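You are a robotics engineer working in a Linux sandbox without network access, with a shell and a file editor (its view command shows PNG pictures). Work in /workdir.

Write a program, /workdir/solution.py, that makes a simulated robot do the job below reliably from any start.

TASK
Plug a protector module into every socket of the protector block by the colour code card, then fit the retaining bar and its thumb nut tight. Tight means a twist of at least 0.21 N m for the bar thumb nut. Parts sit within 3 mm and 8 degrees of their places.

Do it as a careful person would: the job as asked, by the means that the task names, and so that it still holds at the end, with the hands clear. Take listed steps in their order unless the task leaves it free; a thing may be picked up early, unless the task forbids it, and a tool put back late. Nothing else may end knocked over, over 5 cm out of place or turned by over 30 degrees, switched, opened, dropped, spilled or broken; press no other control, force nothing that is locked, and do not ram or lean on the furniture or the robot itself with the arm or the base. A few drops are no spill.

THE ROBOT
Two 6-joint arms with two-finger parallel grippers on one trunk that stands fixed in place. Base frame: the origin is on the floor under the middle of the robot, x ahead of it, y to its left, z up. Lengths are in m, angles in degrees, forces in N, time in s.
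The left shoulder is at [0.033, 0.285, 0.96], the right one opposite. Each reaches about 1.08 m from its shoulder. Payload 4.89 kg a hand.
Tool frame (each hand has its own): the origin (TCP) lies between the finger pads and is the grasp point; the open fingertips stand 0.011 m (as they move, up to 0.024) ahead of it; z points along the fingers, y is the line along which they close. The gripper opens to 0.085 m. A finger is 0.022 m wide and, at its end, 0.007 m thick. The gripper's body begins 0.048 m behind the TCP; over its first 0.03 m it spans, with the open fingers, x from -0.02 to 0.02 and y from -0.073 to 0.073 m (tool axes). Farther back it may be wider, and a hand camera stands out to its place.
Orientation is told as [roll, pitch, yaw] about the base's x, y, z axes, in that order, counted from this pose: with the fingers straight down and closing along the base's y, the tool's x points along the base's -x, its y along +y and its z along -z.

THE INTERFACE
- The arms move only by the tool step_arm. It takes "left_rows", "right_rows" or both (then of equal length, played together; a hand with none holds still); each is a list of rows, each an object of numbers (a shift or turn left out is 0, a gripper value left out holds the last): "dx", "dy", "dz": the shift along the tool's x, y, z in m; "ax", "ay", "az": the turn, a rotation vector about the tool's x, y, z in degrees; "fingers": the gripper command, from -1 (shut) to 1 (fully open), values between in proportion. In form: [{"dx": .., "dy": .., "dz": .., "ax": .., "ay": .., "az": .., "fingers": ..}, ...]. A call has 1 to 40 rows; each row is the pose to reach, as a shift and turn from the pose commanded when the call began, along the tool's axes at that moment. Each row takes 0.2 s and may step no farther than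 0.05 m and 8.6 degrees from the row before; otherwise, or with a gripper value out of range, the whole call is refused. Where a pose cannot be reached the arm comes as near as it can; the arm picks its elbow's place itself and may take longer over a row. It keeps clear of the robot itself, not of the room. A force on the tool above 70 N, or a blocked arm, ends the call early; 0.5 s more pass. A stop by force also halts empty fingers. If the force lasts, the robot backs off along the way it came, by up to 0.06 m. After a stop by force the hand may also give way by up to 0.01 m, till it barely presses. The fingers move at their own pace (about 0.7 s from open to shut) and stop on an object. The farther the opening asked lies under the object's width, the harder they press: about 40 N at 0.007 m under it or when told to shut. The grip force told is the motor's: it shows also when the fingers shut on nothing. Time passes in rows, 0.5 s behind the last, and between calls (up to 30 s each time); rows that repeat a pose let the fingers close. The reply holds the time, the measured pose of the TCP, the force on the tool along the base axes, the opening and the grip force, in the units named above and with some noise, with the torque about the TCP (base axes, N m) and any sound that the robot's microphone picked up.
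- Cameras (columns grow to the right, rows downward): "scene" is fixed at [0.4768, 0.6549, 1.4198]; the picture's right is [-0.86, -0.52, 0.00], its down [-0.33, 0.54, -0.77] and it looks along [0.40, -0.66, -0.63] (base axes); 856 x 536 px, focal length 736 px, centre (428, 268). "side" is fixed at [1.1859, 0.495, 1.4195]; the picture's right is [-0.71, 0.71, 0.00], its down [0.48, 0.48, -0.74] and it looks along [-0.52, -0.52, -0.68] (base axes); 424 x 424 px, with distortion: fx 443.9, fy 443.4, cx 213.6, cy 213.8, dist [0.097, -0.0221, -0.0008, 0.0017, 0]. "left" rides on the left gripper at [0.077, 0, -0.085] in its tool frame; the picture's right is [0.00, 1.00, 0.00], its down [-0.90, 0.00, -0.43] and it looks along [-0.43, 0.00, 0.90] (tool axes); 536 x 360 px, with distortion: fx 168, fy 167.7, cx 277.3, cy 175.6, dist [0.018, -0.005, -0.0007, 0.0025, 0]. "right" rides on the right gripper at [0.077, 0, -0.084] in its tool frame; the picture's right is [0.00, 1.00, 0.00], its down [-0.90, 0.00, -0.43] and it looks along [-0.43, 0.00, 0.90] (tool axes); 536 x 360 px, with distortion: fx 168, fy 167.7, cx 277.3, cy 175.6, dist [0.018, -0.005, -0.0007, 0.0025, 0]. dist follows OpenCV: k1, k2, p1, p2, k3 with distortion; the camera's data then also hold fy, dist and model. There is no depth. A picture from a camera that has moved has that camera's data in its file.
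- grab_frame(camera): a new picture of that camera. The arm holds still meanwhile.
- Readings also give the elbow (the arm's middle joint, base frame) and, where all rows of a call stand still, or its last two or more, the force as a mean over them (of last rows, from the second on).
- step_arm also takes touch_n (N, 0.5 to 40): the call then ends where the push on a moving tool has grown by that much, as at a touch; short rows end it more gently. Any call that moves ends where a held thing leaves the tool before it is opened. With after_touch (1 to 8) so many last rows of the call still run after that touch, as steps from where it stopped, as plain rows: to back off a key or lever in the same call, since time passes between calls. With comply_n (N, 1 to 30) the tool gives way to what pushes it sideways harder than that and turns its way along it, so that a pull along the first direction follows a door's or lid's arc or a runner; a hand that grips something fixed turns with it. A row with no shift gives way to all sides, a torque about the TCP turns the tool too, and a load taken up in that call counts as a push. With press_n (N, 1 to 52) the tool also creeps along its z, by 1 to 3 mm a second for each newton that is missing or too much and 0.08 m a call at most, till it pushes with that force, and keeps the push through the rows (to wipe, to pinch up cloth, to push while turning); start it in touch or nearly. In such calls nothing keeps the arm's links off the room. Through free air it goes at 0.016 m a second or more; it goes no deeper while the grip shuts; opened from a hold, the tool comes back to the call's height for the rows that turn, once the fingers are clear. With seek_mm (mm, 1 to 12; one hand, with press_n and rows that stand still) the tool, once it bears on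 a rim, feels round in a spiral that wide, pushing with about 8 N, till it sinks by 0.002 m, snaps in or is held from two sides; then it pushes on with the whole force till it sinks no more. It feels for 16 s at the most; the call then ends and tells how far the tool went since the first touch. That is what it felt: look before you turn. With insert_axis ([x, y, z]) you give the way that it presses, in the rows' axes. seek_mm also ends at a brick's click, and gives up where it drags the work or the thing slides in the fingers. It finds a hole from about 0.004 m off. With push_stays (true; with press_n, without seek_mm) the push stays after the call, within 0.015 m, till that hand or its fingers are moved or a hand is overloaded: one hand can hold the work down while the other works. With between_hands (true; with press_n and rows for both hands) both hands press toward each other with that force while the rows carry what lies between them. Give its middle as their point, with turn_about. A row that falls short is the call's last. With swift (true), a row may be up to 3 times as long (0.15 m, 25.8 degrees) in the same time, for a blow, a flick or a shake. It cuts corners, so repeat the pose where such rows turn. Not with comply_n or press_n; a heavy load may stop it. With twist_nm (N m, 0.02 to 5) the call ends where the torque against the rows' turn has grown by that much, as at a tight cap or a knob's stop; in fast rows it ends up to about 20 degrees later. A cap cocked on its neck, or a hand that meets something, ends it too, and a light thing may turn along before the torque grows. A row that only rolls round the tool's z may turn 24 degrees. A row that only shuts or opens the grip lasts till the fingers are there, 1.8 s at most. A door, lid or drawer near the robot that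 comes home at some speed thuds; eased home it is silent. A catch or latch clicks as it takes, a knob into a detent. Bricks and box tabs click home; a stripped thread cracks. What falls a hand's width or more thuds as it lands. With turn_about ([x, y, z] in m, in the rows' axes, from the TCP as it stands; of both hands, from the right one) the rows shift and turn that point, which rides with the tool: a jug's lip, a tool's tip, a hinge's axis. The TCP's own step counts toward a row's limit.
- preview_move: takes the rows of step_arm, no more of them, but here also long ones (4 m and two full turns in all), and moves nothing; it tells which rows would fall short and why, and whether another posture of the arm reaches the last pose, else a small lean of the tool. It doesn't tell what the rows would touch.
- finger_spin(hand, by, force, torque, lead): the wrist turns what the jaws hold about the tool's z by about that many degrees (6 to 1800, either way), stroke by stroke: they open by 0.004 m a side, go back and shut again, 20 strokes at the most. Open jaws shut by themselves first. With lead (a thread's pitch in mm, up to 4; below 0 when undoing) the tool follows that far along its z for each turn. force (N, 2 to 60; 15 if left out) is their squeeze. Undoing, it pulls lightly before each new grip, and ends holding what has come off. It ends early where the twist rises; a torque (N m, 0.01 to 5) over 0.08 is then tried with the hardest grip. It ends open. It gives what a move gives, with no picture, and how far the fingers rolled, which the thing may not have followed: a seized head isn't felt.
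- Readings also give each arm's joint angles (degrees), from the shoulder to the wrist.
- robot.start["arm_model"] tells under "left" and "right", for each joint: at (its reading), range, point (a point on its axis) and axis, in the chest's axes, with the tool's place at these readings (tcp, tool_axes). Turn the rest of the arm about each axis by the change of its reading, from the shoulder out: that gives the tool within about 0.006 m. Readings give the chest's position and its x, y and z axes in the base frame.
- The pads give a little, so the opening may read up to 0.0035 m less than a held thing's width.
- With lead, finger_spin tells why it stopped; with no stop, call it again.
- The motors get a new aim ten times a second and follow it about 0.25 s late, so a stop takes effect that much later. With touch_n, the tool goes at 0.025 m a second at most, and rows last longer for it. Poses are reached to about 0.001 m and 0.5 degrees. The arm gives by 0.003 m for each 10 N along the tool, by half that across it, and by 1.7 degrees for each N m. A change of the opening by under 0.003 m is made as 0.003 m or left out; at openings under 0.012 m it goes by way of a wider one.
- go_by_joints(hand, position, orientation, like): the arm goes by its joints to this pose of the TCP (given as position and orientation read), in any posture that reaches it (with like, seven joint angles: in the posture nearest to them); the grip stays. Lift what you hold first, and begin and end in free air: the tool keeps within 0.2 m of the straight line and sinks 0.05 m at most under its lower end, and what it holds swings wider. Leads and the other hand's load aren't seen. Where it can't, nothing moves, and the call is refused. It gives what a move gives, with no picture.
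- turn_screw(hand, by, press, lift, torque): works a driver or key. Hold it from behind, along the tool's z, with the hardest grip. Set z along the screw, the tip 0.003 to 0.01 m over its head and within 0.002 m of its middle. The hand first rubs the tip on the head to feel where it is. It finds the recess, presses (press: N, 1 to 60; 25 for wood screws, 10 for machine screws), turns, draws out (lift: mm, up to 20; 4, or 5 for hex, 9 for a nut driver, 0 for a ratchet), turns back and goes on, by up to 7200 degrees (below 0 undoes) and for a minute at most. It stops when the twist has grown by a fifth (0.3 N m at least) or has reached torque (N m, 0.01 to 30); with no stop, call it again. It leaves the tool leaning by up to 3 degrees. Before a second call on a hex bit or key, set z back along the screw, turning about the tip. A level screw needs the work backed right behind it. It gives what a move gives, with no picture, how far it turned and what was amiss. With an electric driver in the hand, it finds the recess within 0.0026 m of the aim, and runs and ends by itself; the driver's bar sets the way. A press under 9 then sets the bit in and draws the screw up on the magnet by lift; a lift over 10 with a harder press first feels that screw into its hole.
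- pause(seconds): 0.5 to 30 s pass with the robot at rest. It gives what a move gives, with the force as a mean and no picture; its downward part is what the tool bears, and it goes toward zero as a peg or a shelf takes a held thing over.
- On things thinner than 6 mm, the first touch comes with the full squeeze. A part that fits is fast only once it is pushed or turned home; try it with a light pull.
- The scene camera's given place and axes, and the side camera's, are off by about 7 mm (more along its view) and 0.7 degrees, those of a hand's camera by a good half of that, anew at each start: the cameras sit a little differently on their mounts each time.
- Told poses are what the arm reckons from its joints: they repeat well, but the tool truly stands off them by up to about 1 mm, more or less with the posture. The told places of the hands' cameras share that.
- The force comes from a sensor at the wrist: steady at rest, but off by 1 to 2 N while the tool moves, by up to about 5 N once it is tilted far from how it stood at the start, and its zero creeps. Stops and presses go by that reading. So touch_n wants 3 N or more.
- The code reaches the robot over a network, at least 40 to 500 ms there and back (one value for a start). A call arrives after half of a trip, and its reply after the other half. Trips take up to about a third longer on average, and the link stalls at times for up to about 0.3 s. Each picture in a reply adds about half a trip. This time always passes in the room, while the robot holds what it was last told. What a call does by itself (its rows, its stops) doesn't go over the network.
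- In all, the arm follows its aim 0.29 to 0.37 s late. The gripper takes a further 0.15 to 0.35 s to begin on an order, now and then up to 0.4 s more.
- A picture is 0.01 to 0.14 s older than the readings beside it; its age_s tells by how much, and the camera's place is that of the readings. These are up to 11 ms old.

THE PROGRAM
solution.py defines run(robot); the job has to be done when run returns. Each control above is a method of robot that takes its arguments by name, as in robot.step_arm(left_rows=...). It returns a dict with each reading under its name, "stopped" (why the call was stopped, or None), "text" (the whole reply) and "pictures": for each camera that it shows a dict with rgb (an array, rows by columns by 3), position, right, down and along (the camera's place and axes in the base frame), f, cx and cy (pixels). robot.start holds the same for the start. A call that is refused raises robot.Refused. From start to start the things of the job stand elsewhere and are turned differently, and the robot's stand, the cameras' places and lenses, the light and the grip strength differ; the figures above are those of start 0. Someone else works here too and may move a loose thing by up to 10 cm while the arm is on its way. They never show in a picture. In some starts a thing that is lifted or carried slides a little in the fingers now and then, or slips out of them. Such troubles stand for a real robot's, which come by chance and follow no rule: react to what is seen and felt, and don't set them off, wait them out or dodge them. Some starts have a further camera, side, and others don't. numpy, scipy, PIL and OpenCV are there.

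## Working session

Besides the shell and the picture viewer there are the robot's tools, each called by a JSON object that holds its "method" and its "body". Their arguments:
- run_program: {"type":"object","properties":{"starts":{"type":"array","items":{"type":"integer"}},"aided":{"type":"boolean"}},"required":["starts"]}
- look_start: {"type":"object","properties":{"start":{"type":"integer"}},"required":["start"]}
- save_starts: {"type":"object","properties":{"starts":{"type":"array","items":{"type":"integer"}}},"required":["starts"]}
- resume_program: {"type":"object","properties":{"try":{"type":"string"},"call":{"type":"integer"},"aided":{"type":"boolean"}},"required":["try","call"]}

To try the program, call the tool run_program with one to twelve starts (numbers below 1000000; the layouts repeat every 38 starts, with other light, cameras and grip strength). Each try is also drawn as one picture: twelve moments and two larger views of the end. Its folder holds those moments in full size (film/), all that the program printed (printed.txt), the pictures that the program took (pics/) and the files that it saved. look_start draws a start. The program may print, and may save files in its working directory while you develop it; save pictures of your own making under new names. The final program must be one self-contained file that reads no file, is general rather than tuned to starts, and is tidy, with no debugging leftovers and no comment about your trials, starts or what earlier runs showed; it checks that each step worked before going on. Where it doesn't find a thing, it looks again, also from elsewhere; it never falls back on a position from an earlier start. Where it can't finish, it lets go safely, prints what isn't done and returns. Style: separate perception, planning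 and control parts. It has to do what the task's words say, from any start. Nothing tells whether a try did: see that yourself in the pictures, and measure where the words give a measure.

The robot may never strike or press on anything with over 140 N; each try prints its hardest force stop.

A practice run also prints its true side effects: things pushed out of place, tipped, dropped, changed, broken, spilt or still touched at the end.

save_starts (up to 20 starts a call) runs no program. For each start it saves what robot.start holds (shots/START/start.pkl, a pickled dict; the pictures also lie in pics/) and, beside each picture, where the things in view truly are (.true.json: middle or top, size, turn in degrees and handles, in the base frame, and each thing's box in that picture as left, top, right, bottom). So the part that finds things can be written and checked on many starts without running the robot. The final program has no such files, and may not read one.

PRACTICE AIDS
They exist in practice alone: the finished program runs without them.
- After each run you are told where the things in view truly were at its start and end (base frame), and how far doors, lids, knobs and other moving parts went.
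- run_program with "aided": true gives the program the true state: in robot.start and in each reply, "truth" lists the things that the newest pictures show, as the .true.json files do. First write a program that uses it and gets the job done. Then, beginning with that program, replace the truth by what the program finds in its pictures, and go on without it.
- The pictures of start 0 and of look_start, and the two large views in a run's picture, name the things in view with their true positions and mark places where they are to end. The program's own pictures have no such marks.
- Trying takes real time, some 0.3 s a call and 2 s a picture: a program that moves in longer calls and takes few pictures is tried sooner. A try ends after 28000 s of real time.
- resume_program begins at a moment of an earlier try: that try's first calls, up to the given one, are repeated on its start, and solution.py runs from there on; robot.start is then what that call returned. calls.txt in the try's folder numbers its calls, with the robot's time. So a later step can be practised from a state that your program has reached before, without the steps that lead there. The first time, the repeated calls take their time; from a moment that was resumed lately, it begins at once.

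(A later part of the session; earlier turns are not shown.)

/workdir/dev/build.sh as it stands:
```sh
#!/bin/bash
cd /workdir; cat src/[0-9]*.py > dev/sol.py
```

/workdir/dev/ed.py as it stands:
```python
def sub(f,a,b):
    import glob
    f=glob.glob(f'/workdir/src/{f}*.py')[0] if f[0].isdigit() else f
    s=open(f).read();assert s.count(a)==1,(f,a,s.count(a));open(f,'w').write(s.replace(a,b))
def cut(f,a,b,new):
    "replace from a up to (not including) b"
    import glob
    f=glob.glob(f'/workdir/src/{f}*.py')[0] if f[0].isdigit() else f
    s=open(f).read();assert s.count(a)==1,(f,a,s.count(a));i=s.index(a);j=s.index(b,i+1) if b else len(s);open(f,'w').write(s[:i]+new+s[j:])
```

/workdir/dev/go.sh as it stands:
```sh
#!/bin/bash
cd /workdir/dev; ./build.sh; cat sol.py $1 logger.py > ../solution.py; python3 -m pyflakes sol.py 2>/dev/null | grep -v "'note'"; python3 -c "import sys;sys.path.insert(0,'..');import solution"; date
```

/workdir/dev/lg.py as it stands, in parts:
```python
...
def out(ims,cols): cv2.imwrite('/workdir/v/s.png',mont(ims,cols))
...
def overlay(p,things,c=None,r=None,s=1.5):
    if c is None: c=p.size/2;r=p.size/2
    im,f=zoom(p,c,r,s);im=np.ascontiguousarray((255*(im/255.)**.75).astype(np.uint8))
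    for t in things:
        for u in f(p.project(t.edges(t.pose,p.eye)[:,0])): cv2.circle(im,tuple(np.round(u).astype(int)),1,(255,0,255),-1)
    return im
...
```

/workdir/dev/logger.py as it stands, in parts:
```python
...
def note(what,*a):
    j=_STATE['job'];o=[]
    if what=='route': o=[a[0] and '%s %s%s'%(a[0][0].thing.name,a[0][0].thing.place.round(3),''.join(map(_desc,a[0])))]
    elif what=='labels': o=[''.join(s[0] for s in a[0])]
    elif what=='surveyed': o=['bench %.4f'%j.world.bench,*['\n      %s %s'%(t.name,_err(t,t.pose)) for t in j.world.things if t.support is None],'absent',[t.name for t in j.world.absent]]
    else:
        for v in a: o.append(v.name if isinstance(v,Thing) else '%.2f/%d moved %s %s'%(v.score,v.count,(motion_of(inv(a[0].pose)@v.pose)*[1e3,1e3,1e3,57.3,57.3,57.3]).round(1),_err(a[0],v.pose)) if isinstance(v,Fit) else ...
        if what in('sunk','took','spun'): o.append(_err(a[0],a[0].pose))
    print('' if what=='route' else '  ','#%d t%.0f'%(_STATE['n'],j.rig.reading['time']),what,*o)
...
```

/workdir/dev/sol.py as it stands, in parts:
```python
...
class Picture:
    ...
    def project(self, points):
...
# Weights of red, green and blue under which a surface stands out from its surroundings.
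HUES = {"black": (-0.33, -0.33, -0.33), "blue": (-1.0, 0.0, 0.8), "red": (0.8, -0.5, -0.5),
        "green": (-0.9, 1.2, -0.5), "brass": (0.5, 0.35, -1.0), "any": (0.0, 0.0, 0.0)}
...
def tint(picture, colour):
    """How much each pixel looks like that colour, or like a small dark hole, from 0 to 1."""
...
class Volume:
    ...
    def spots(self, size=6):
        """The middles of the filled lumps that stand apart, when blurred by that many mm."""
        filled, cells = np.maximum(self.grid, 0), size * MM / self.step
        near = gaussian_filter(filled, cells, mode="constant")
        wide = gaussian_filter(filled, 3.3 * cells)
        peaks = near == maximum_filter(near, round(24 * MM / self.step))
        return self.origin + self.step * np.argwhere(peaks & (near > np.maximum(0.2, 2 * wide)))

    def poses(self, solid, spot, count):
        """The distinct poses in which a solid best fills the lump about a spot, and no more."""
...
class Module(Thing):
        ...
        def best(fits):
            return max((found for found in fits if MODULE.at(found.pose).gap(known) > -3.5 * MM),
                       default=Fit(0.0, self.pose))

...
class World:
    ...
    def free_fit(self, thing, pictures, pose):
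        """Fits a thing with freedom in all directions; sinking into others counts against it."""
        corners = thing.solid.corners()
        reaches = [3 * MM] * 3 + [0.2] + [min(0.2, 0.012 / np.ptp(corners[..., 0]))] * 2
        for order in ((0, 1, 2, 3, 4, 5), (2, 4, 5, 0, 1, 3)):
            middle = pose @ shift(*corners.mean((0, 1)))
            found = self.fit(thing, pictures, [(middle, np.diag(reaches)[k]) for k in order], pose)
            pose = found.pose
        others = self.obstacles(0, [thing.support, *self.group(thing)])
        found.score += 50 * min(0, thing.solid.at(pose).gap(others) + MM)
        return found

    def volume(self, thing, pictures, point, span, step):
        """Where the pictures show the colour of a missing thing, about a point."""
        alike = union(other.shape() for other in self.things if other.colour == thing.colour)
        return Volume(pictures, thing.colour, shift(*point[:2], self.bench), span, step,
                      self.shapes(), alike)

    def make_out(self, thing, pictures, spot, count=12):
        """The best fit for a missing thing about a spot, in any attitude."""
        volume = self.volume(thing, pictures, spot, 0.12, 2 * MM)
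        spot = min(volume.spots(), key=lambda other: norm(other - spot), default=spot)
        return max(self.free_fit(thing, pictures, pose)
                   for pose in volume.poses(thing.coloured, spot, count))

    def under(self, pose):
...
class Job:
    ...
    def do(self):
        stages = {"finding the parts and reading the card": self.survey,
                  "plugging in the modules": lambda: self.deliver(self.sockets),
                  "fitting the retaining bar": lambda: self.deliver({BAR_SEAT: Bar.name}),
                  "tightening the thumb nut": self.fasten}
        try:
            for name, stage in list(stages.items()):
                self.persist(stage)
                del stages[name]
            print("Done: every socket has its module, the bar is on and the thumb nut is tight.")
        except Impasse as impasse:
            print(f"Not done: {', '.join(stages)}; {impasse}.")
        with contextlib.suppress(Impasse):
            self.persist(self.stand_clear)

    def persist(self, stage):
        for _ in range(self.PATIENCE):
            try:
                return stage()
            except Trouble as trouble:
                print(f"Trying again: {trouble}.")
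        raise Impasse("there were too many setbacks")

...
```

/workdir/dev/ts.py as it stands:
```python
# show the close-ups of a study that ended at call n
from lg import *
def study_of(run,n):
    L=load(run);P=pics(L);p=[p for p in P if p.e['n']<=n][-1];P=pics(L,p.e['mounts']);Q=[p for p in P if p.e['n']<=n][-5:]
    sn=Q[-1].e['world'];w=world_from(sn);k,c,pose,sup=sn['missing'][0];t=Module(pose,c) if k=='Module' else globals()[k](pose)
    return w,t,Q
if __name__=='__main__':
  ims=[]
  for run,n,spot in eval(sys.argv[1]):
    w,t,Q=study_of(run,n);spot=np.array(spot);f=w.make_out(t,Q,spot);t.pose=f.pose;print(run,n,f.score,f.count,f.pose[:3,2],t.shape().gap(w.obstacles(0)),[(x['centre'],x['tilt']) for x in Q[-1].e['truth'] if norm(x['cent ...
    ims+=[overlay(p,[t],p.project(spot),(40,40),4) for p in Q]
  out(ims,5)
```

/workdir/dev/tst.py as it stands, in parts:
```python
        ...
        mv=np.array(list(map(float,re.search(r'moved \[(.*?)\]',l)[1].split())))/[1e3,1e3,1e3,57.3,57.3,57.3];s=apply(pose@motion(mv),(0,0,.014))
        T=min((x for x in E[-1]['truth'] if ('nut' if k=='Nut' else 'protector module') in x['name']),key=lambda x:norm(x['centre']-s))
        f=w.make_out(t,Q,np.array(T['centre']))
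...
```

```bash
cd /workdir/dev; python - <<'E'
from ed import *
sub('21','"red": (0.8, -0.5, -0.5)','"red": (0.8, -1.2, 0.2)')
sub('25','found.score += 50 * min','found.score += 25 * min')
E
./build.sh
time python tst.py | awk '{ for(i=1;i<=NF;i++){if($i=="was")a=$(i+1); if($i=="now")b=$(i+1)}; if (a-b>0.02||b-a>0.02||b<0.6) print }'; cat ../src/20_picture.py ../src/22_block.py
```

```text
013_start65 237 blue module was 0.74 [0.7 0.9 0. ] now 0.72 [ 0.7  1.1 -0.2] tilt 90 88
015_start10 81 black module was 0.28 [-0.8 -0.2  0. ] now 0.59 [-0.8 -0.2 -0. ] tilt 0 1
015_start10 185 red module was 0.82 [-0.4 -0.1 -0.3] now 0.84 [-0.4 -0.1 -0.3] tilt 0 0
015_start10 212 red module was 0.56 [-1.3 -0.4  1.4] now 0.62 [-1.1 -0.1  0.7] tilt 90 86
015_start10 240 red module was 0.51 [-1.4 -0.3  4.6] now 0.61 [-1.4 -0.4  1.7] tilt 90 92
015_start10 417 red module was 0.55 [-1.6  0.1  3. ] now 0.63 [-1.  -0.3  0.6] tilt 90 89
015_start10 445 red module was 0.53 [-1.7 -0.1  1.3] now 0.62 [-1.3 -0.2  0.6] tilt 90 87
015_start10 487 red module was 0.54 [-1.6 -0.4  1.9] now 0.62 [-1.1 -0.1  0.7] tilt 90 85
015_start10 515 red module was 0.54 [-1.4 -0.1  1.1] now 0.63 [-1.1 -0.   0.4] tilt 90 87
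015_start13 410 thumb nut was 0.36 [ 1.6 -2.5 -1.9] now 0.78 [0.3 0.4 0.5] tilt 180 179
015_start13 466 thumb nut was 0.31 [-1.6  3.  -2.5] now 0.77 [0.7 0.  0.7] tilt 180 179
015_start13 552 thumb nut was 0.27 [-1.3 -2.8 -4.8] now 0.79 [ 0.3 -0.2  0.6] tilt 180 179
015_start13 615 thumb nut was 0.32 [ 0.2 -0.  -2.7] now 0.79 [0.5 0.3 0.6] tilt 180 179
015_start13 651 thumb nut was 0.33 [ 0.2  2.1 -1.9] now 0.79 [-0.3  0.3  0.9] tilt 180 180
015_start16 137 red module was 0.77 [ 0.3  0.1 -0.1] now 0.79 [ 0.3  0.1 -0.2] tilt 0 2
015_start16 267 green module was 0.72 [-0.5 -0.2 -2.1] now 0.74 [-0.5 -0.4 -2.1] tilt 90 91
015_start16 333 black module was 0.73 [ 0.4  0.4 -0.1] now 0.57 [ 0.6 -0.   1. ] tilt 90 88
015_start16 408 green module was 0.73 [-0.6 -0.1 -2.1] now 0.75 [-0.6 -0.1 -2.1] tilt 90 90
015_start16 426 green module was 0.71 [-0.5 -0.2 -2.4] now 0.74 [-0.5 -0.2 -2.4] tilt 90 90
015_start25 96 black module was 0.31 [0.7 0.4 0.7] now 0.64 [0.7 0.4 0.8] tilt 0 1
015_start32 68 red module was 0.46 [-0.2 -0.6  0.7] now 0.66 [-0.2 -0.6  0.7] tilt 43 42
015_start32 154 black module was 0.27 [-0.1 -0.7  0.1] now 0.58 [-0.1 -0.7  0.1] tilt 0 2
015_start32 422 red module was 0.41 [3.2 3.  7.9] now 0.63 [ 0.1 -0.4  0.2] tilt 39 39
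# ======================================================================================
# Perception
# ======================================================================================

def blur(image, sigma):
    across, down = np.ones(2) * sigma
    return cv2.GaussianBlur(image, (0, 0), across, sigmaY=down)


def sample(image, pixels):
    pixels = np.asarray(pixels, np.float32)
    return cv2.remap(image, pixels[..., 0], pixels[..., 1], cv2.INTER_CUBIC,
                     borderMode=cv2.BORDER_REPLICATE)


def balanced(rgb):
    """Takes the colour cast out, judged by the bright and nearly grey pixels."""
    colours = rgb[::4, ::4].reshape(-1, 3)
    pale = (colours.min(1) > np.maximum(0.7 * colours.max(1), 70)) & (colours.max(1) < 250)
    if pale.sum() < 100:
        return rgb
    return rgb / np.median(colours[pale] / colours[pale].mean(1, keepdims=True), 0)


class Picture:
    """A camera picture. For a hand camera, its pose is the tool's pose times the mount."""

    def __init__(self, data, hand=None, tool=None, opening=None, mounts=None):
        self.hand, self.tool, self.opening, self.mounts = hand, tool, opening, mounts
        self.load = Boxes()  # what the hand holds in front of the camera
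        self.told = np.eye(4)
        self.told[:3] = np.array([data[k] for k in ("right", "down", "along", "position")]).T
        self.focal = np.array([data["f"], data.get("fy", data["f"])], float)
        self.centre = np.array([data["cx"], data["cy"]], float)
        self.lens = np.array(data.get("dist", np.zeros(5)), float)
        self.rgb = balanced(np.asarray(data["rgb"])[..., :3].astype(np.float32))
        self.light = blur((self.rgb / 255) ** 2, 0.7)
        self.tone = np.log(self.rgb.mean(2) + 12)
        self.size = np.array(self.tone.shape[::-1])

    @property
    def pose(self):
        return self.told if self.hand is None else self.tool @ self.mounts[self.hand]

    @property
    def eye(self):
        return self.pose[:3, 3]

    def project(self, points):
        local = apply(inv(self.pose), points)
        depth = np.maximum(local[..., 2], 1e-4)
        x, y = np.clip(local[..., 0] / depth, -2, 2), np.clip(local[..., 1] / depth, -1.5, 1.5)
        k1, k2, p1, p2, k3 = self.lens
        r = x * x + y * y
        gain = 1 + r * (k1 + r * (k2 + r * k3))
        bent = np.stack([x * gain + 2 * p1 * x * y + p2 * (r + 2 * x * x),
                         y * gain + 2 * p2 * x * y + p1 * (r + 2 * y * y)], -1)
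        return bent * self.focal + self.centre

    def rays(self, pixels):
        pixels = np.asarray(pixels, float)
        bent = ((pixels - self.centre) / self.focal).reshape(-1, 1, 2)
        flat = cv2.undistortPoints(bent, np.eye(3), self.lens).reshape(pixels.shape)
        return np.concatenate([flat, np.ones_like(flat[..., :1])], -1) @ self.pose[:3, :3].T

    def on_level(self, pixels, height):
        """Where the pixels' rays meet a level plane."""
        rays = self.rays(pixels)
        return self.eye + rays * (height - self.eye[2]) / np.minimum(rays[..., 2:], -1e-3)

    def own(self, margin=2 * MM):
        """The camera's own hand and its load, with a margin round the fingers."""
        if self.hand is None or margin is None:
            return Boxes()
        hand = finger_solid(self.opening).grown(margin) + palm_solid(self.opening).grown(2 * MM)
        return hand.at(self.tool) + self.load

    def shows(self, points, screens=Boxes(), margin=2 * MM):
        """Which points are in the frame, not behind the screens and a margin off the own hand."""
        pixels, screens = self.project(points), screens + self.own(margin)
        inside = ((pixels > 2) & (pixels < self.size - 3)).all(-1)
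        return inside & (screens.hit(self.eye, np.asarray(points) - self.eye) > 0.995)

    def flattened(self, plane, size, step, screens=Boxes(), image=None):
        """The picture drawn on a plane (x to the right, y up), and where that is seen."""
        columns, rows = round(size[0] / step), round(size[1] / step)
        x, y = np.meshgrid(np.arange(columns) - (columns - 1) / 2,
                           (rows - 1) / 2 - np.arange(rows))
        points = apply(plane, np.stack([x, y, 0 * x], -1) * step)
        seen = self.shows(points[1::3, 1::3], screens).astype(np.float32)
        seen = cv2.resize(seen, (columns, rows)) > 0.9
        return sample(self.tone if image is None else image, self.project(points)), seen


class Drawing:
    """A flat pattern, drawn in mm about its middle in the layout of Picture.flattened."""

    FINE = 4

    def __init__(self, size, step, background=0.0):
        self.shape = (round(size[0] / step), round(size[1] / step))
        self.scale = self.FINE * MM / step
        self.canvas = np.full((self.shape[1] * self.FINE, self.shape[0] * self.FINE),
                              background, np.float32)

    def fill(self, x, y, width, height, ink):
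        """Fills a rectangle with a number or with a picture."""
        middle = np.array(self.canvas.shape[::-1]) / 2 + np.array([x, -y]) * self.scale
        half = np.array([width, height]) * self.scale / 2
        (left, top), (right, bottom) = np.round([middle - half, middle + half]).astype(int)
        if isinstance(ink, np.ndarray):
            ink = cv2.resize(ink, (right - left, bottom - top), interpolation=cv2.INTER_AREA)
        self.canvas[top:bottom, left:right] = ink

    def image(self):
        return cv2.resize(self.canvas, self.shape, interpolation=cv2.INTER_AREA)


def lettering(text):
    """The text in bold sans-serif strokes, cropped to its ink."""
    sheet = np.zeros((120, 70 * len(text) + 40), np.uint8)
    left = 20
    for letter in text:
        glyph = np.zeros((120, 120), np.uint8)
        cv2.putText(glyph, letter, (20, 90), cv2.FONT_HERSHEY_SIMPLEX, 2, 255, 8)
        inked = np.flatnonzero(glyph.any(0))
        glyph = glyph[:, inked[0]:inked[-1] + 1] if len(inked) else glyph[:, :12]
        snug = 3 if letter in "AVT" else 0
        sheet[:, left - snug:left - snug + glyph.shape[1]] |= glyph
        left += glyph.shape[1] + 7 - 2 * snug
    x, y, width, height = cv2.boundingRect(sheet)
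    return sheet[y:y + height, x:x + width].astype(np.float32) / 255


def disc():
    return cv2.circle(np.zeros((101, 101), np.float32), (50, 50), 50, 1.0, -1)


def detail(image, seen, fine, coarse):
    """A band-pass of the seen part of an image; zero elsewhere."""
    weight = np.ones(image.shape, np.float32) * seen
    sharp, smooth = (blur(image * weight, s) / (blur(weight, s) + 1e-4) for s in (fine, coarse))
    return (sharp - smooth) * weight


def best_match(image, pattern):
    """The best correlation, and the pattern's offset (right, up) there from the middle."""
    scores = cv2.matchTemplate(image, pattern, cv2.TM_CCORR)
    energy = cv2.matchTemplate(image * image, np.ones_like(pattern), cv2.TM_CCORR)
    scores /= np.sqrt(np.maximum(energy, 0.2 * energy.mean()) * np.sum(pattern ** 2) + 1e-12)
    _, score, _, (column, row) = cv2.minMaxLoc(scores)
    offset = np.array([column, row]) - (np.array(scores.shape[::-1]) - 1) / 2
    for axis, line in enumerate((scores[row, max(column - 1, 0):column + 2],
                                 scores[max(row - 1, 0):row + 2, column])):
        if len(line) == 3:
            offset[axis] += (line[2] - line[0]) / (2 * (2 * line[1] - line[0] - line[2]) + 1e-9)
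    return score, offset * (1, -1)


def texture(image, seen=True, faint=0.04):
    """Dark-and-light detail and edge directions, each levelled so that lighting hardly counts."""
    smooth = blur(image, 0.8)
    slope_y, slope_x = np.gradient(detail(smooth, seen, 0.3, 3))
    power = slope_x ** 2 + slope_y ** 2 + (faint / 2) ** 2
    layers = [np.tanh(detail(image, seen, 0.8, 4) / (3 * faint)),
              (slope_x ** 2 - slope_y ** 2) / power, 2 * slope_x * slope_y / power]
    return np.dstack([layer * seen for layer in layers]).astype(np.float32)


def search(view, pattern, yaws, count=1):
    """Finds a pattern in a texture; the best (score, offset in pixels, turn) at distinct spots."""
    middle, scores = (np.array(pattern.shape[::-1]) - 1) / 2, []
    for yaw in yaws:
        warp = cv2.getRotationMatrix2D(tuple(middle), float(yaw), 1)
        half = np.ceil(np.abs(warp[:, :2]) @ middle).astype(int)
        warp[:, 2] += half - middle
        turned = texture(cv2.warpAffine(pattern, warp, 2 * half + 1,
                                        borderMode=cv2.BORDER_REPLICATE), faint=0.1)
        padded = np.pad(view, ((half[1],) * 2, (half[0],) * 2, (0, 0)))
        scores.append(cv2.matchTemplate(padded, turned, cv2.TM_CCORR) / np.sum(turned ** 2))
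    best, turns, found = np.max(scores, 0), np.argmax(scores, 0), []
    for _ in range(count):
        _, score, _, spot = cv2.minMaxLoc(best)
        offset = (spot - (np.array(best.shape[::-1]) - 1) / 2) * (1, -1)
        found.append((score, offset, yaws[turns[spot[::-1]]]))
        cv2.circle(best, spot, 8, -1, -1)
    return found


def find_flat(pictures, pattern, around, span, yaws, step, count=1, screens=Boxes()):
    """The best (score, pose) of a flat pattern within a span of the plane about a pose."""
    flats = [picture.flattened(around, np.ones(2) * span, step, screens) for picture in pictures]
    cover = np.maximum(sum(seen for _, seen in flats), 1).astype(np.float32)
    view = sum(texture(*flat) for flat in flats) / cover[..., None]
    return [(score, around @ level(*offset * step, 0, yaw))
            for score, offset, yaw in search(view, pattern(step), yaws, count)]


# ---- Flat patterns to search for, and reading what is printed ----

SERVICES = ("VOICE", "DATA", "ALARM", "SPARE")
COLOURS = ("black", "blue", "red", "green")
SWATCHES = [(x, y) for x in (-90.5, 19) for y in (17, -10.5)]  # on the card's face, in mm


def label_places(socket):
    """Where a socket's number and service word are printed, in mm."""
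    x, y = socket[:2, 3] / MM
    return ((x, 47.3), (x, 36.1)) if y > 0 else ((x, -35.8), (x, -47.0))


def draw_socket(drawing, x, y):
    drawing.fill(x, y, 23.8, 17.8, -0.35)
    drawing.fill(x, y, 22.6, 16.6, -0.05)
    for slot in (-4.5, 4.5):
        drawing.fill(x + slot, y, 3.2, 7, -1.0)


def block_pattern(step):
    drawing = Drawing((0.23, 0.122), step, -1.0)
    drawing.fill(0, 0, *np.divide(BLOCK_FACE, MM), 0.0)
    for number, socket in enumerate(SOCKETS, 1):
        figure, word = label_places(socket)
        draw_socket(drawing, *socket[:2, 3] / MM)
        drawing.fill(*figure, 6.6 * len(str(number)), 9, -lettering(str(number)))
        drawing.fill(*word, 29.6, 7, -0.35)
    return drawing.image()


def find_block(picture, around, span, yaws=range(-90, 90, 4), step=2.5 * MM):
    """The block's best pose within a level square about a pose, and how well it matches."""
    rough = find_flat([picture], block_pattern, around, span, yaws, step)[0][1]
    finer = [flip + k for flip in (0, 180) for k in range(-2, 3)]
    return find_flat([picture], block_pattern, rough, 0.3, finer, 1.25 * MM)[0]


def socket_marks(picture, block, slack):
    """Pairs of an empty socket's place on the block and its pixel."""
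    step, size = 0.25 * MM, np.array([28, 22]) * MM
    drawing = Drawing(size, step)
    draw_socket(drawing, 0, 0)
    marks = []
    for socket in SOCKETS:
        place = block @ socket
        tone, seen = picture.flattened(place, size + 2 * slack, step, BLOCK_POSTS.at(block))
        rim = round(slack / step) + 16
        if seen[rim:-rim, rim:-rim].mean() < 0.97:
            continue
        pixel = norm(place[:3, 3] - picture.eye) / picture.focal[0] / step
        score, offset = best_match(detail(tone, seen, 1.5, 10),
                                   detail(blur(drawing.image(), pixel), True, 1.5, 10))
        if score > 0.6:
            marks.append((socket[:3, 3], picture.project(apply(place, [*offset * step, 0]))))
    return marks


def card_pattern(step):
    drawing = Drawing(CARD_SIZE, step)
    drawing.fill(0, 43.7, 200, 11, -lettering("PROTECTOR COLOUR CODE"))
    for x, y in SWATCHES:
        drawing.fill(x, y, 27, 22, -1.0)
        drawing.fill(x + 51.5, y, 65, 14, -0.35)
    for y in (-35, -46.5):
        drawing.fill(-8, y, 190, 6, -0.2)
    return drawing.image()


def holder_pattern(step):
    drawing = Drawing((0.186, 0.14), step, -0.08)
    drawing.fill(0, 0, 170, 124, 0.0)
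    for pocket in POCKETS:
        drawing.fill(*pocket[:2, 3] / MM, 22, 18, -0.6)
    return drawing.image()


def bar_pattern(step):
    drawing = Drawing((0.266, 0.044), step)
    drawing.fill(0, 0, 250, 28, -0.18)
    for post in POSTS:
        drawing.fill(post[0, 3] / MM, 0, 8, 8, -0.18 - disc())
    return drawing.image()


def read_service(pictures, place, width, screens=Boxes()):
    """Which service word of that width (in mm) is printed at a pose; None if it is unclear."""
    step, size = width * MM / 100, np.array([1.04, 0.34]) * width * MM
    drawings = {}
    for word, height in itertools.product(SERVICES, (0.19, 0.225, 0.26)):
        drawings[word, height] = Drawing(size, step)
        drawings[word, height].fill(0, 0, width, height * width, -lettering(word))
    votes = []
    for picture in pictures:
        tone, seen = picture.flattened(place, size + 0.1 * width * MM, step, screens)
        pixel = norm(place[:3, 3] - picture.eye) / picture.focal[0] / step
        if seen.mean() > 0.97:
            view = strokes(tone, seen)
            scores = [best_match(view, strokes(blur(drawing.image(), pixel)))[0]
                      for drawing in drawings.values()]
            votes.append(np.reshape(scores, (len(SERVICES), -1)).max(1))
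    if not votes:
        return None
    scores = np.average(votes, axis=0, weights=np.max(votes, 1) ** 4 + 1e-6)
    return SERVICES[scores.argmax()] if scores.max() - np.sort(scores)[-2] > 0.1 else None


def strokes(image, seen=True):
    """The fine, upright detail by which printed words differ."""
    fine = detail(image, seen, 1.5, 7)
    return fine - blur(fine, (9, 0.1))


def colour_at(pictures, points, screens=Boxes()):
    """The name of the colour that the pictures show at some points; None if they are hidden."""
    colours = np.concatenate([sample(p.rgb, p.project(points)[None])[0][p.shows(points, screens)]
                              for p in pictures])
    if not len(colours):
        return None
    red, green, blue = np.median(colours / (colours.max(1, keepdims=True) + 12), 0)
    if max(red, green, blue) - min(red, green, blue) < 0.2:
        return "black"
    if red > green > blue + 0.45 * (red - blue):
        return "brass"
    return ("red", "green", "blue")[np.argmax([red, green, blue])]


def dark_spots(pictures, around, span, screens):
    """Places in a level square where most pictures show something small and dark or coloured."""
    step, inks = 2 * MM, []
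    for picture in pictures:
        flat, seen = picture.flattened(around, (span, span), step, screens, picture.rgb + 12)
        ground = cv2.morphologyEx(blur(flat, 0.8), cv2.MORPH_CLOSE, np.ones((17, 17)))
        inks.append(np.ma.array((1 - flat / ground).max(2), mask=~seen))
    ink = blur(np.ma.median(np.ma.array(inks), 0).filled(0), 2.5)
    rows, columns = np.nonzero((ink > 0.28) & (ink == cv2.dilate(ink, np.ones((11, 11)))))
    middle = (len(ink) - 1) / 2
    return [apply(around, [(column - middle) * step, (middle - row) * step, 0])
            for row, column in zip(rows, columns)]


real	2m33.274s
user	3m1.764s
sys	0m0.398s
```

```bash
cd /workdir/dev; grep -n "#333" ../runs/015_start16/out.txt | cut -c1-200; cat > tn.py <<'E'
from ts import *
w,t,Q=study_of('015*start16',333)
T=[x for x in Q[-1].e['truth'] if 'protector module' in x['name'] and x['tilt']>45];print([(x['name'],x['centre']) for x in T])
spot=np.array([x for x in T if 'black' in x['name']][0]['centre']) if any('black' in x['name'] for x in T) else np.array(min(T,key=lambda x:norm(x['centre']-t.place))['centre'])
v=w.volume(t,Q,spot,.12,.002);s=v.spots();print(s,spot);s=min(s,key=lambda a:norm(a-spot))
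F=[]
for p in v.poses(t.coloured,s,20):
    f=w.free_fit(t,Q,p);g=w.free_fit(t,Q,f.pose);F.append(g);print(p[:3,2],p[:3,1],p[:3,3],f.score,g.score)
t.pose=max(F).pose
ims=[overlay(p,[t],p.project(spot),(40,40),4) for p in Q]
for p in Q:
    q=copy.copy(p);q.rgb=np.repeat(tint(p,'black')[...,None]*255,3,2);ims.append(overlay(q,[t],p.project(spot),(40,40),4))
out(ims,5)
E
python tn.py
```

```text
145:   #333 t725 studied black module 0.73/373 moved [  1.  -47.3   8.6   1.1 -34.6   1.5] err(0.4 0.4 -0.1 0.6° tilt 90) 13
146: #333 t725 route black module [ 0.81 -0.1   0.77] R:edges-10 L:handle>S6
[('protector module', [0.821, -0.089, 0.768]), ('protector module', [0.909, 0.232, 0.75]), ('protector module', [0.912, -0.111, 0.748])]
[[ 0.825 -0.085  0.772]] [ 0.821 -0.089  0.768]
[ 0.635  0.757 -0.157] [-0.295  0.426  0.855] [ 0.814 -0.101  0.773] 0.4500971458518582 0.45175612226055467
[-0.762 -0.639 -0.107] [ 0.643 -0.766  0.   ] [ 0.837 -0.071  0.772] 0.29720574530662247 0.28641947444386723
[ 0.635  0.757 -0.157] [ 0.471 -0.217  0.855] [ 0.814 -0.099  0.773] 0.5690840217018333 0.7203959130614696
[-0.3   -0.953 -0.044] [ 0.954 -0.301  0.   ] [ 0.832 -0.068  0.771] 0.33753857181522473 0.30875082786536656
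[0.462 0.887 0.006] [-0.887  0.462  0.   ] [ 0.817 -0.101  0.77 ] 0.4431789747205136 0.44992815183716156
[-0.489 -0.847 -0.208] [-0.253 -0.09   0.963] [ 0.834 -0.07   0.771] 0.4274900744095509 0.4580235546057812
[0.411 0.15  0.899] [-0.561 -0.736  0.379] [ 0.816 -0.092  0.762] 0.3479336772010224 0.3337120653733035
[-0.762 -0.639 -0.107] [-0.545  0.543  0.639] [ 0.837 -0.073  0.772] 0.3150150951839801 0.31032592893785516
[-0.608 -0.792  0.057] [ 0.172 -0.061  0.983] [ 0.834 -0.071  0.769] 0.45359045856609004 0.4566634590350567
[ 0.487  0.765 -0.421] [0.077 0.443 0.893] [ 0.816 -0.099  0.777] 0.4825751072109438 0.48141400067401097
[-0.94  -0.342 -0.006] [ 0.342 -0.94   0.   ] [ 0.838 -0.077  0.77 ] 0.3093198448347779 0.35503288996843985
[ 0.865  0.499 -0.057] [-0.453  0.823  0.341] [ 0.809 -0.098  0.771] 0.26903762821680177 0.2775405489334601
[0.462 0.887 0.006] [ 0.151 -0.086  0.985] [ 0.817 -0.099  0.768] 0.7271304198474965 0.7372406436986818
[0.733 0.672 0.107] [ 0.27  -0.431  0.861] [ 0.812 -0.097  0.77 ] 0.5382997942088869 0.5593219593285675
[-0.489 -0.847 -0.208] [-0.849  0.408  0.335] [ 0.836 -0.072  0.773] 0.3620589788148518 0.345431879971189
[-0.762 -0.639 -0.107] [ 0.25  -0.443  0.861] [ 0.837 -0.071  0.77 ] 0.303307668016078 0.36391774703914526
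[ 0.635  0.757 -0.157] [-0.685  0.645  0.338] [ 0.812 -0.099  0.773] 0.45936948074018197 0.4498626426990114
[0. 0. 1.] [0. 1. 0.] [ 0.819 -0.091  0.76 ] 0.16948688712521415 0.2072409184132027
[-0.608 -0.792  0.057] [ 0.793 -0.609  0.   ] [ 0.836 -0.071  0.769] 0.25234362789107145 0.2665304336164137
[-0.489 -0.847 -0.208] [ 0.778 -0.531  0.335] [ 0.836 -0.072  0.773] 0.2922659242867856 0.27512703741736755
```

View /workdir/v/s.png

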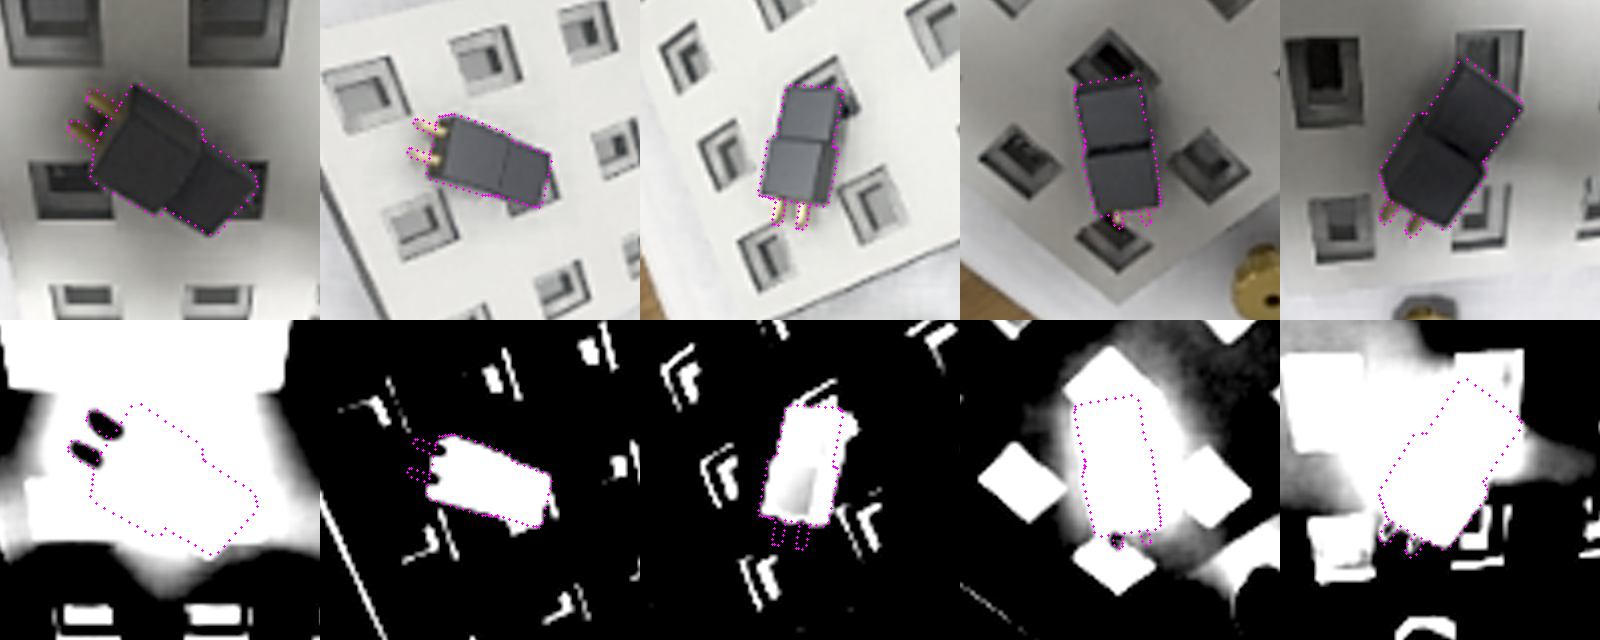

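```bash
cd /workdir/dev; python - <<'E'
from ed import *
sub('25','''        return max(self.free_fit(thing, pictures, pose)
                   for pose in volume.poses(thing.coloured, spot, count))
''','''        best = max(self.free_fit(thing, pictures, pose)
                   for pose in volume.poses(thing.coloured, spot, count))
        return max(best, self.free_fit(thing, pictures, best.pose))
''')
sub('70','''        except Impasse as impasse:
            print(f"Not done: {', '.join(stages)}; {impasse}.")
        with contextlib.suppress(Impasse):
            self.persist(self.stand_clear)
''','''        except Exception as reason:
            print(f"Not done: {', '.join(stages)} ({type(reason).__name__}: {reason}).")
            note("traceback")
        try:
            self.persist(self.stand_clear)
        except Exception as reason:
            print(f"Not done: taking the hands away ({type(reason).__name__}: {reason}).")
            note("traceback")
''')
sub('logger.py',"    elif what=='labels'","    elif what=='traceback': o=[_tb.format_exc()]\n    elif what=='labels'")
E
head -40 ../src/10_geometry.py; cat sl.py; grep -l "slipped" ../runs/0{0,1}*/out.txt | grep -v 015_ | head -40; cat ../src/42_planner.py ../src/46_shove.py
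```

```text
"""Fill a protector block by its colour code card, then fit the retaining bar and thumb nut.

The file has five parts: geometry and the dimensions of the parts, perception (pictures to
poses), planning (poses to grasps and paths), control (paths to robot calls) and the job.
Lengths are in metres and angles in degrees; a pose is a 4 x 4 matrix in the base frame.
"""
import contextlib
import copy
import functools
import heapq
import itertools
from collections import Counter
from dataclasses import dataclass, field, replace

import cv2
import numpy as np
from numpy.linalg import inv, norm
from scipy.ndimage import gaussian_filter, maximum_filter, maximum_filter1d
from scipy.optimize import least_squares
from scipy.spatial.distance import cdist
from scipy.spatial.transform import Rotation

MM = 0.001
X, Y, UP = np.eye(3)
HANDS = ("left", "right")
OTHER = {"left": "right", "right": "left"}


class Trouble(Exception):
    """A step did not work out, and may be tried again."""


class Impasse(Exception):
    """There is no way to go on."""


# ======================================================================================
# Geometry
# ======================================================================================

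from lg import *
def tool(r,h):
    a,b,c=r[h+'_orientation'];return level(*r[h+'_position'],c)@turn('y',b)@turn('x',a)@DOWN
for d in rundirs(sys.argv[1]):
    L=load(d);last={};prev={};print(d[-12:])
    for e in L:
        if e['kind']=='start':
            prev={t['name']:t for t in e['start'].get('truth',[])};continue
        if e['kind']!='call' or not e['read'].get('truth'):continue
        r=e['read']
        for t in r['truth']:
            n=t['name']
            if 'protector module' in n: continue
            if n in prev and norm(np.array(t['centre'])-prev[n]['centre'])>.008 and min(norm(np.array(r[h+'_position'])-t['centre']) if r[h+'_finger_force']>10 else 1 for h in HANDS)>.13*(n in('retaining bar','bar thumb nut')): print('   MOVED #%d t%.0f'%(e['n'],r['time']),n,prev[n]['centre'],prev[n]['yaw'],t['centre'],t['yaw'],e['where'][-60:])
            prev[n]=t
        for h in HANDS:
            if r[h+'_finger_force']<10 or r[h+'_grip_width']<.003: last.pop(h,None);continue
            T=tool(r,h);C=[t for t in r['truth'] if t['name'] in('protector module','retaining bar','bar thumb nut')]
            if r[h+'_grip_width']>.0283 and r[h+'_grip_width']<.035: C=named(C,'retaining')
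            if not C: continue
            t=min(C,key=lambda t:norm(apply(T,(0,0,.028))-t['centre']));q=apply(inv(T),t['centre'])*1000
            if norm(q)>50 and 'retaining' not in t['name']: continue
            if h in last and norm(q-last[h][0])>1.7: print('   slide #%d t%.0f'%(e['n'],r['time']),h,t['name'],'w%.0f'%(r[h+'_grip_width']*1000),last[h][0].round(1),(q-last[h][0]).round(1),'tilt',last[h][1],t['tilt'],e['where'][-50:])
            last[h]=q,t['tilt']
../runs/010_start19/out.txt
../runs/010_start20/out.txt
../runs/011_start19/out.txt
../runs/011_start21/out.txt
../runs/011_start36/out.txt
../runs/011_start6/out.txt
../runs/012_start0/out.txt
../runs/012_start19/out.txt
../runs/012_start23/out.txt
../runs/012_start26/out.txt
../runs/013_start49/out.txt
../runs/013_start65/out.txt
def leaning(toward, degrees):
    """A turn that tips the vertical toward a compass direction."""
    return turn("z", toward) @ turn("y", degrees) @ turn("z", -toward)


class Planner:
    """Finds reachable, collision-free views and paths in the world as it is known."""

    def __init__(self, start, world, mounts):
        chest = np.array(start["chest position"])
        self.arms = {hand: Kinematics(start["arm_model"][hand], chest) for hand in HANDS}
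        self.world, self.mounts = world, mounts
        leans = [np.eye(4)] + [leaning(toward, degrees) for toward in range(0, 360, 30)
                               for degrees in (12, 24, 36, 46)]
        self.attitudes = np.array([lean @ turn("z", yaw) @ DOWN
                                   for lean in leans for yaw in range(-180, 180, 15)])

    def rest(self, hand):
        """A pose in front of the hand's own shoulder, out of the other arm's way."""
        arm = self.arms[hand]
        return shift(*arm.base + arm.mirror * (0.42, -0.03, 0.03)) @ DOWN

    def view(self, hand, joints, solid, target, reach=0.2, side=UP, yaw=None):
        """The cost and tool pose of the best view of a point from about that far and side."""
        mount = self.mounts[hand]
        sights = np.array([(turn("y", -down) @ turn("x", aside))[:3, 2]
                           for down in (8, -4, 22) for aside in (0, -22, 22)])
        off_centre = np.degrees(np.arccos(np.clip(sights @ sights[0], -1, 1)))
        poses = np.repeat(self.attitudes[:, None], len(sights), 1)
        looks = np.einsum("aij,sj->asi", self.attitudes[:, :3, :3], sights)
        poses[..., :3, 3] = target - reach * looks - poses[..., :3, :3] @ mount[:3, 3]
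        cost = (np.degrees(np.arccos(np.clip(-looks @ unit(side), -1, 1)))
                + 0.6 * off_centre + 0.3 * self.arms[hand].strain(poses)
                + 0.04 * np.nan_to_num(np.abs(self.arms[hand].joints(poses) - joints).max(-1)))
        if yaw is not None:
            facing = np.degrees(np.arctan2(-poses[..., 1, 0], -poses[..., 0, 0]))
            cost += 0.4 * np.abs((facing - yaw + 180) % 360 - 180)
        cost, poses = cost.ravel(), poses.reshape(-1, 4, 4)
        obstacles = self.world.obstacles(LOW_CLUTTER)
        for k in np.argsort(cost)[:np.isfinite(cost).sum()]:
            pose = self.clear_of(poses[k], solid, TALL_CLUTTER)
            if np.isfinite(self.arms[hand].strain(pose)) and solid.at(pose).gap(obstacles) > 8 * MM:
                return cost[k], pose
        return np.inf, None

    def clear_of(self, pose, solid, floor, least=0.0):
        """The pose raised, by some height at least, till a solid passes over clutter."""
        return raised(pose, max(least, self.world.bench + floor + 0.01 - solid.at(pose).bottom()))

    def hover(self, tool, solid):
        """Where a hand waits straight over a pose."""
        return self.clear_of(tool, solid, LOW_CLUTTER, 0.05)

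    def peek(self, hand, tool, solid):
        """A pose as high as the hover, from which the fingers do not hide their goal."""
        hover = self.hover(tool, solid)
        backed = tool @ shift(z=distance(tool, hover) / tool[2, 2])
        return backed if tool[2, 0] > 0.1 and np.isfinite(self.arms[hand].strain(backed)) else hover

    def path(self, hand, start, goal, solid, others):
        """The lowest clear way between two poses: up, across and down."""
        floor = TALL_CLUTTER if self.world.missing else LOW_CLUTTER
        obstacles = self.world.obstacles(floor) + others
        start = self.over(hand, start, self.clear_of(start, solid, floor - 3 * MM)[2, 3])
        needed = min(8 * MM, *(solid.at(end).gap(obstacles) - 2 * MM for end in (start, goal)))
        top = max(start[2, 3], goal[2, 3])
        for height in (0, *top + np.array([0, 0.015, 0.03, 0.05, 0.075, 0.1, 0.14])):
            corners = [start, self.over(hand, start, height), self.over(hand, goal, height), goal]
            legs = [self.sweep(hand, *leg) for leg in itertools.pairwise(corners)]
            way = sum(legs, [start])
            if all(legs) and all(solid.at(pose).gap(obstacles, 0.01) >= needed for pose in way):
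                return way
        raise Trouble(f"the {hand} hand has no clear way")

    def over(self, hand, pose, height):
        """The pose lifted to a height, drawn in toward the shoulder if the reach asks for it."""
        if height <= pose[2, 3]:
            return pose
        arm, pose = self.arms[hand], raised(pose, height - pose[2, 3])
        for _ in range(12):
            if np.isfinite(arm.strain(pose)):
                break
            pose = raised(pose, 8 * MM, unit((arm.base - pose[:3, 3]) * (1, 1, 0)))
        return pose

    def sweep(self, hand, start, goal):
        """Close-set poses along the straight line in the joints; none if out of reach."""
        arm = self.arms[hand]
        if distance(start, goal) < 0.02 and angle(start, goal) < 3:
            return [goal]
        first, last = arm.joints([start, goal], slack=True)
        if np.isnan(first + last).any():
            return []
        count = int(max(distance(start, goal) / 0.01, np.abs(last - first).max() / 4)) + 1
        return [arm.pose(first + (last - first) * k / count) for k in range(1, count)] + [goal]


@dataclass
class Shove:
    thing: Thing
    hand: str
    start: np.ndarray  # the tool's poses
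    end: np.ndarray
    pose: np.ndarray  # where the thing is expected afterward


class Shover:
    """Plans a short push, with shut fingers, for a thing that is hemmed in or lies too far off."""

    COST, HOPELESS, MOST_TRIES = 70, 2000, 5

    def __init__(self, router):
        self.router, self.planner, self.world = router, router.planner, router.world
        self.tries = Counter()

    def plan(self, things, step=None):
        """The push that best eases taking one of the things; None unless well worth it.

        The step is how one of them can be taken as they are.
        """
        best, things = None, [thing for thing in things if self.tries[thing] < self.MOST_TRIES]
        least = self.router.awkwardness(step) - self.COST if step else np.inf
        for thing, length in itertools.product(things, np.arange(20, 71, 10) * MM):
            for point, way, pose in list(thing.shoves(length)):
                cost = 400 * length
                if (cost < least and self.free(thing, pose)
                        and (stroke := self.stroke(thing, point, way, length))):
                    cost += self.ease(thing, pose, least - cost)
                    if cost < least:
                        best, least = Shove(thing, *stroke, pose), cost
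        return best

    @contextlib.contextmanager
    def supposing(self, thing, pose):
        actual = thing.pose
        self.world.move(thing, pose)
        yield
        self.world.move(thing, actual)

    def free(self, thing, pose):
        """Whether a thing can slide to a pose, and may be left there."""
        group = self.world.group(thing)
        for share, room in ((0.5, -MM), (1, 4 * MM)):
            with self.supposing(thing, between(thing.pose, pose, share)):
                if self.world.inset(thing.place) < 0.01 or any(
                        member.astray() or member.shape().gap(self.world.shapes(group)) < room
                        for member in group):
                    return False
        return True

    def ease(self, thing, pose, limit):
        """The cost of taking a thing at a pose. Where there is no way, the nearer the better."""
        least = self.HOPELESS * min(norm(pose[:3, 3] - arm.base)
                                    for arm in self.planner.arms.values())
        with self.supposing(thing, pose):
            for hand, grasp in itertools.product(HANDS, GRASPS[type(thing)]):
                if grasp.cost < min(least, limit, self.COST):
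                    least = min(least, self.router.awkwardness(Step(thing, hand, grasp)))
        return least

    def stroke(self, thing, point, way, length):
        """The hand, and its first and last pose, that best push a thing at a point; or None."""
        body, others = thing.shape(), self.world.obstacles(0, self.world.group(thing))
        shut, least, best = hand_solid(0), np.inf, None
        for along, across, yaw in itertools.product(range(-32, 33, 8), range(-20, 21, 10),
                                                    range(0, 360, 90)):
            tool = (shift(*point) @ frame(np.cross(UP, way), UP) @ turn("y", along)
                    @ turn("x", across) @ turn("z", yaw) @ DOWN @ shift(z=-fingertip(0)))
            tool = raised(tool, body.bottom() + 3 * MM - finger_solid(0).at(tool).bottom())
            while (gap := shut.at(tool).gap(body)) < 5 * MM:
                tool = raised(tool, gap - 6 * MM, way)
            poses = [raised(tool, share * (length + gap), way) for share in np.linspace(0, 1, 5)]
            for hand, arm in self.planner.arms.items():
                cost = (arm.strain([*poses, self.planner.hover(tool, shut)]).max()
                        + abs(along) / 2 + abs(across))
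                if cost < least and all(shut.at(pose).gap(others, 3 * MM) > MM for pose in poses):
                    least, best = cost, (hand, poses[0], poses[-1])
        return best
```

```bash
cd /workdir/dev; for f in $(grep -l "slipped" ../runs/0{0,1}*/out.txt | grep -v 015_); do echo $f; grep -B1 -A2 "slipped" $f | cut -c1-190 | head -5; done; ./go.sh
```

```text
../runs/010_start19/out.txt
   #87 rm>place>arrive>travel>glide>follow>play stopped in row 10 (left hand): the held thing left the tool; the commanded pose is now the measured one {}
Trying again: the black module slipped out of the left hand.
 #111 t294 route red module [0.88 0.03 0.75] L:handle-10>S7
   #113 t302 confirm module holder 0.83/520 moved [-0.2  0.3  0.   0.   0.  -0. ] err(0.3 -0.6 0.2 -0.2° tilt 0)
../runs/010_start20/out.txt
   #73 >perform>pick>withdraw>glide>follow>play stopped in row 5 (left hand): the held thing left the tool; the commanded pose is now the measured one {}
Trying again: the black module slipped out of the left hand.
 #99 t297 route black module [0.83 0.01 0.75] L:handle>S8
   #101 t310 confirm module holder 0.75/443 moved [ 0.   0.2  0.   0.   0.  -0. ] err(-0.5 -0.5 0.2 -0.0° tilt 0)
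../runs/011_start19/out.txt
   #221 do>deliver>perform>place>press>feel>play stopped in row 9 (right hand): the held thing left the tool; the commanded pose is now the measured one {}
Trying again: the green module slipped out of the right hand.
 #229 t490 route green module [ 0.86 -0.01  0.77] R:edges L:handle+10>S9
   #231 t499 confirm module holder 0.80/338 moved [ 0.   0.6  0.   0.   0.  -0.1] err(0.0 -0.1 0.2 -0.3° tilt 0)
--
../runs/011_start21/out.txt
   #292 >perform>pick>withdraw>glide>follow>play stopped in row 1 (right hand): the held thing left the tool; the commanded pose is now the measured one {}
Trying again: the retaining bar slipped out of the right hand.
 #300 t708 route retaining bar [ 1.01 -0.03  0.75] L:end+14r-18>shelf L:end>block
   #303 t720 confirm retaining bar 0.79/100 moved [-1.2  0.7  0.  -0.   0.  -0. ] err(-0.6 -0.9 0.7 0.1° tilt 0)
--
../runs/011_start36/out.txt
Trying again: the red module met something on its way down.
Trying again: the red module slipped out of the right hand.
 #134 t308 route red module [ 0.88 -0.18  0.75] R:handle+40>S7
   #136 t314 confirm module holder 0.89/316 moved [ 0.1 -0.3  0.   0.   0.  -0.1] err(0.1 0.2 0.2 0.5° tilt 0)
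--
../runs/011_start6/out.txt
   #295 >perform>pick>withdraw>glide>follow>play stopped in row 3 (right hand): the held thing left the tool; the commanded pose is now the measured one {}
Trying again: the retaining bar slipped out of the right hand.
 #307 t738 route None
real 1254 cpu 52
../runs/012_start0/out.txt
   #277 arrive>travel>glide>check_hold>grip>play None {'heard': 'thud, thud, thud'}
the thumb nut slipped out of the right hand
   #279 t575 confirm retaining bar 0.75/91 moved [-0.  -0.4  0.   0.   0.   0.1] err(-0.4 0.6 0.7 0.3° tilt 0)
   #281 t580 closed in retaining bar -0.1
../runs/012_start19/out.txt
   #261 ver>search>view>travel>glide>follow>play stopped in row 4 (right hand): the held thing left the tool; the commanded pose is now the measured one {}
Trying again: the retaining bar slipped out of the right hand.
 #270 t581 route retaining bar [ 0.84 -0.02  0.76] L:end>block
   #273 t596 confirm retaining bar 0.91/89 moved [ 0.2  0.8 -0.  -0.   0.  -0.2] err(-0.4 -0.4 0.2 -0.2° tilt 0)
../runs/012_start23/out.txt
   #95 rm>place>arrive>travel>glide>follow>play stopped in row 9 (left hand): the held thing left the tool; the commanded pose is now the measured one {}
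Trying again: the black module slipped out of the left hand.
 #112 t236 route red module [ 0.74 -0.12  0.76] L:handle>S7
   #114 t251 confirm module holder 0.76/459 moved [ 0.2 -0.2  0.   0.   0.   0. ] err(-0.4 -0.3 0.6 0.3° tilt 0)
../runs/012_start26/out.txt
   #48 >perform>pick>withdraw>glide>follow>play stopped in row 6 (left hand): the held thing left the tool; the commanded pose is now the measured one {}
Trying again: the black module slipped out of the left hand.
 #58 t130 route black module [ 0.84 -0.02  0.75] L:handle+10>S11
   #60 t133 confirm module holder 0.87/401 moved [ 0.1 -0.4  0.   0.   0.   0.1] err(-0.3 -0.1 0.4 0.3° tilt 0)
--
../runs/013_start49/out.txt
   #287 >perform>pick>withdraw>glide>follow>play stopped in row 6 (left hand): the held thing left the tool; the commanded pose is now the measured one {}
Trying again: the blue module slipped out of the left hand.
   #307 t711 studied blue module 0.26/234 moved [  -2.6   -1.7   -2.1 -165.9   65.    -2.4] err(0.8 -2.4 13.8 -43.0° tilt 0) 3
   #318 t736 studied blue module 0.08/351 moved [ -88.7 -132.6   43.3  114.   -11.5  -33.6] err(143.1 -96.6 68.2 -24.0° tilt 0) 3
../runs/013_start65/out.txt
   #217 >perform>pick>withdraw>glide>follow>play stopped in row 6 (right hand): the held thing left the tool; the commanded pose is now the measured one {}
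Trying again: the blue module slipped out of the right hand.
   #237 t556 studied blue module 0.74/366 moved [ 36.5 -41.7 -12.2  -0.3 -10.   -0.7] err(0.7 0.9 0.0 -0.6° tilt 90) 3
 #237 t556 route blue module [ 0.94 -0.07  0.75] R:edges-20 L:handle+10>S2
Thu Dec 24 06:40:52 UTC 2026
```

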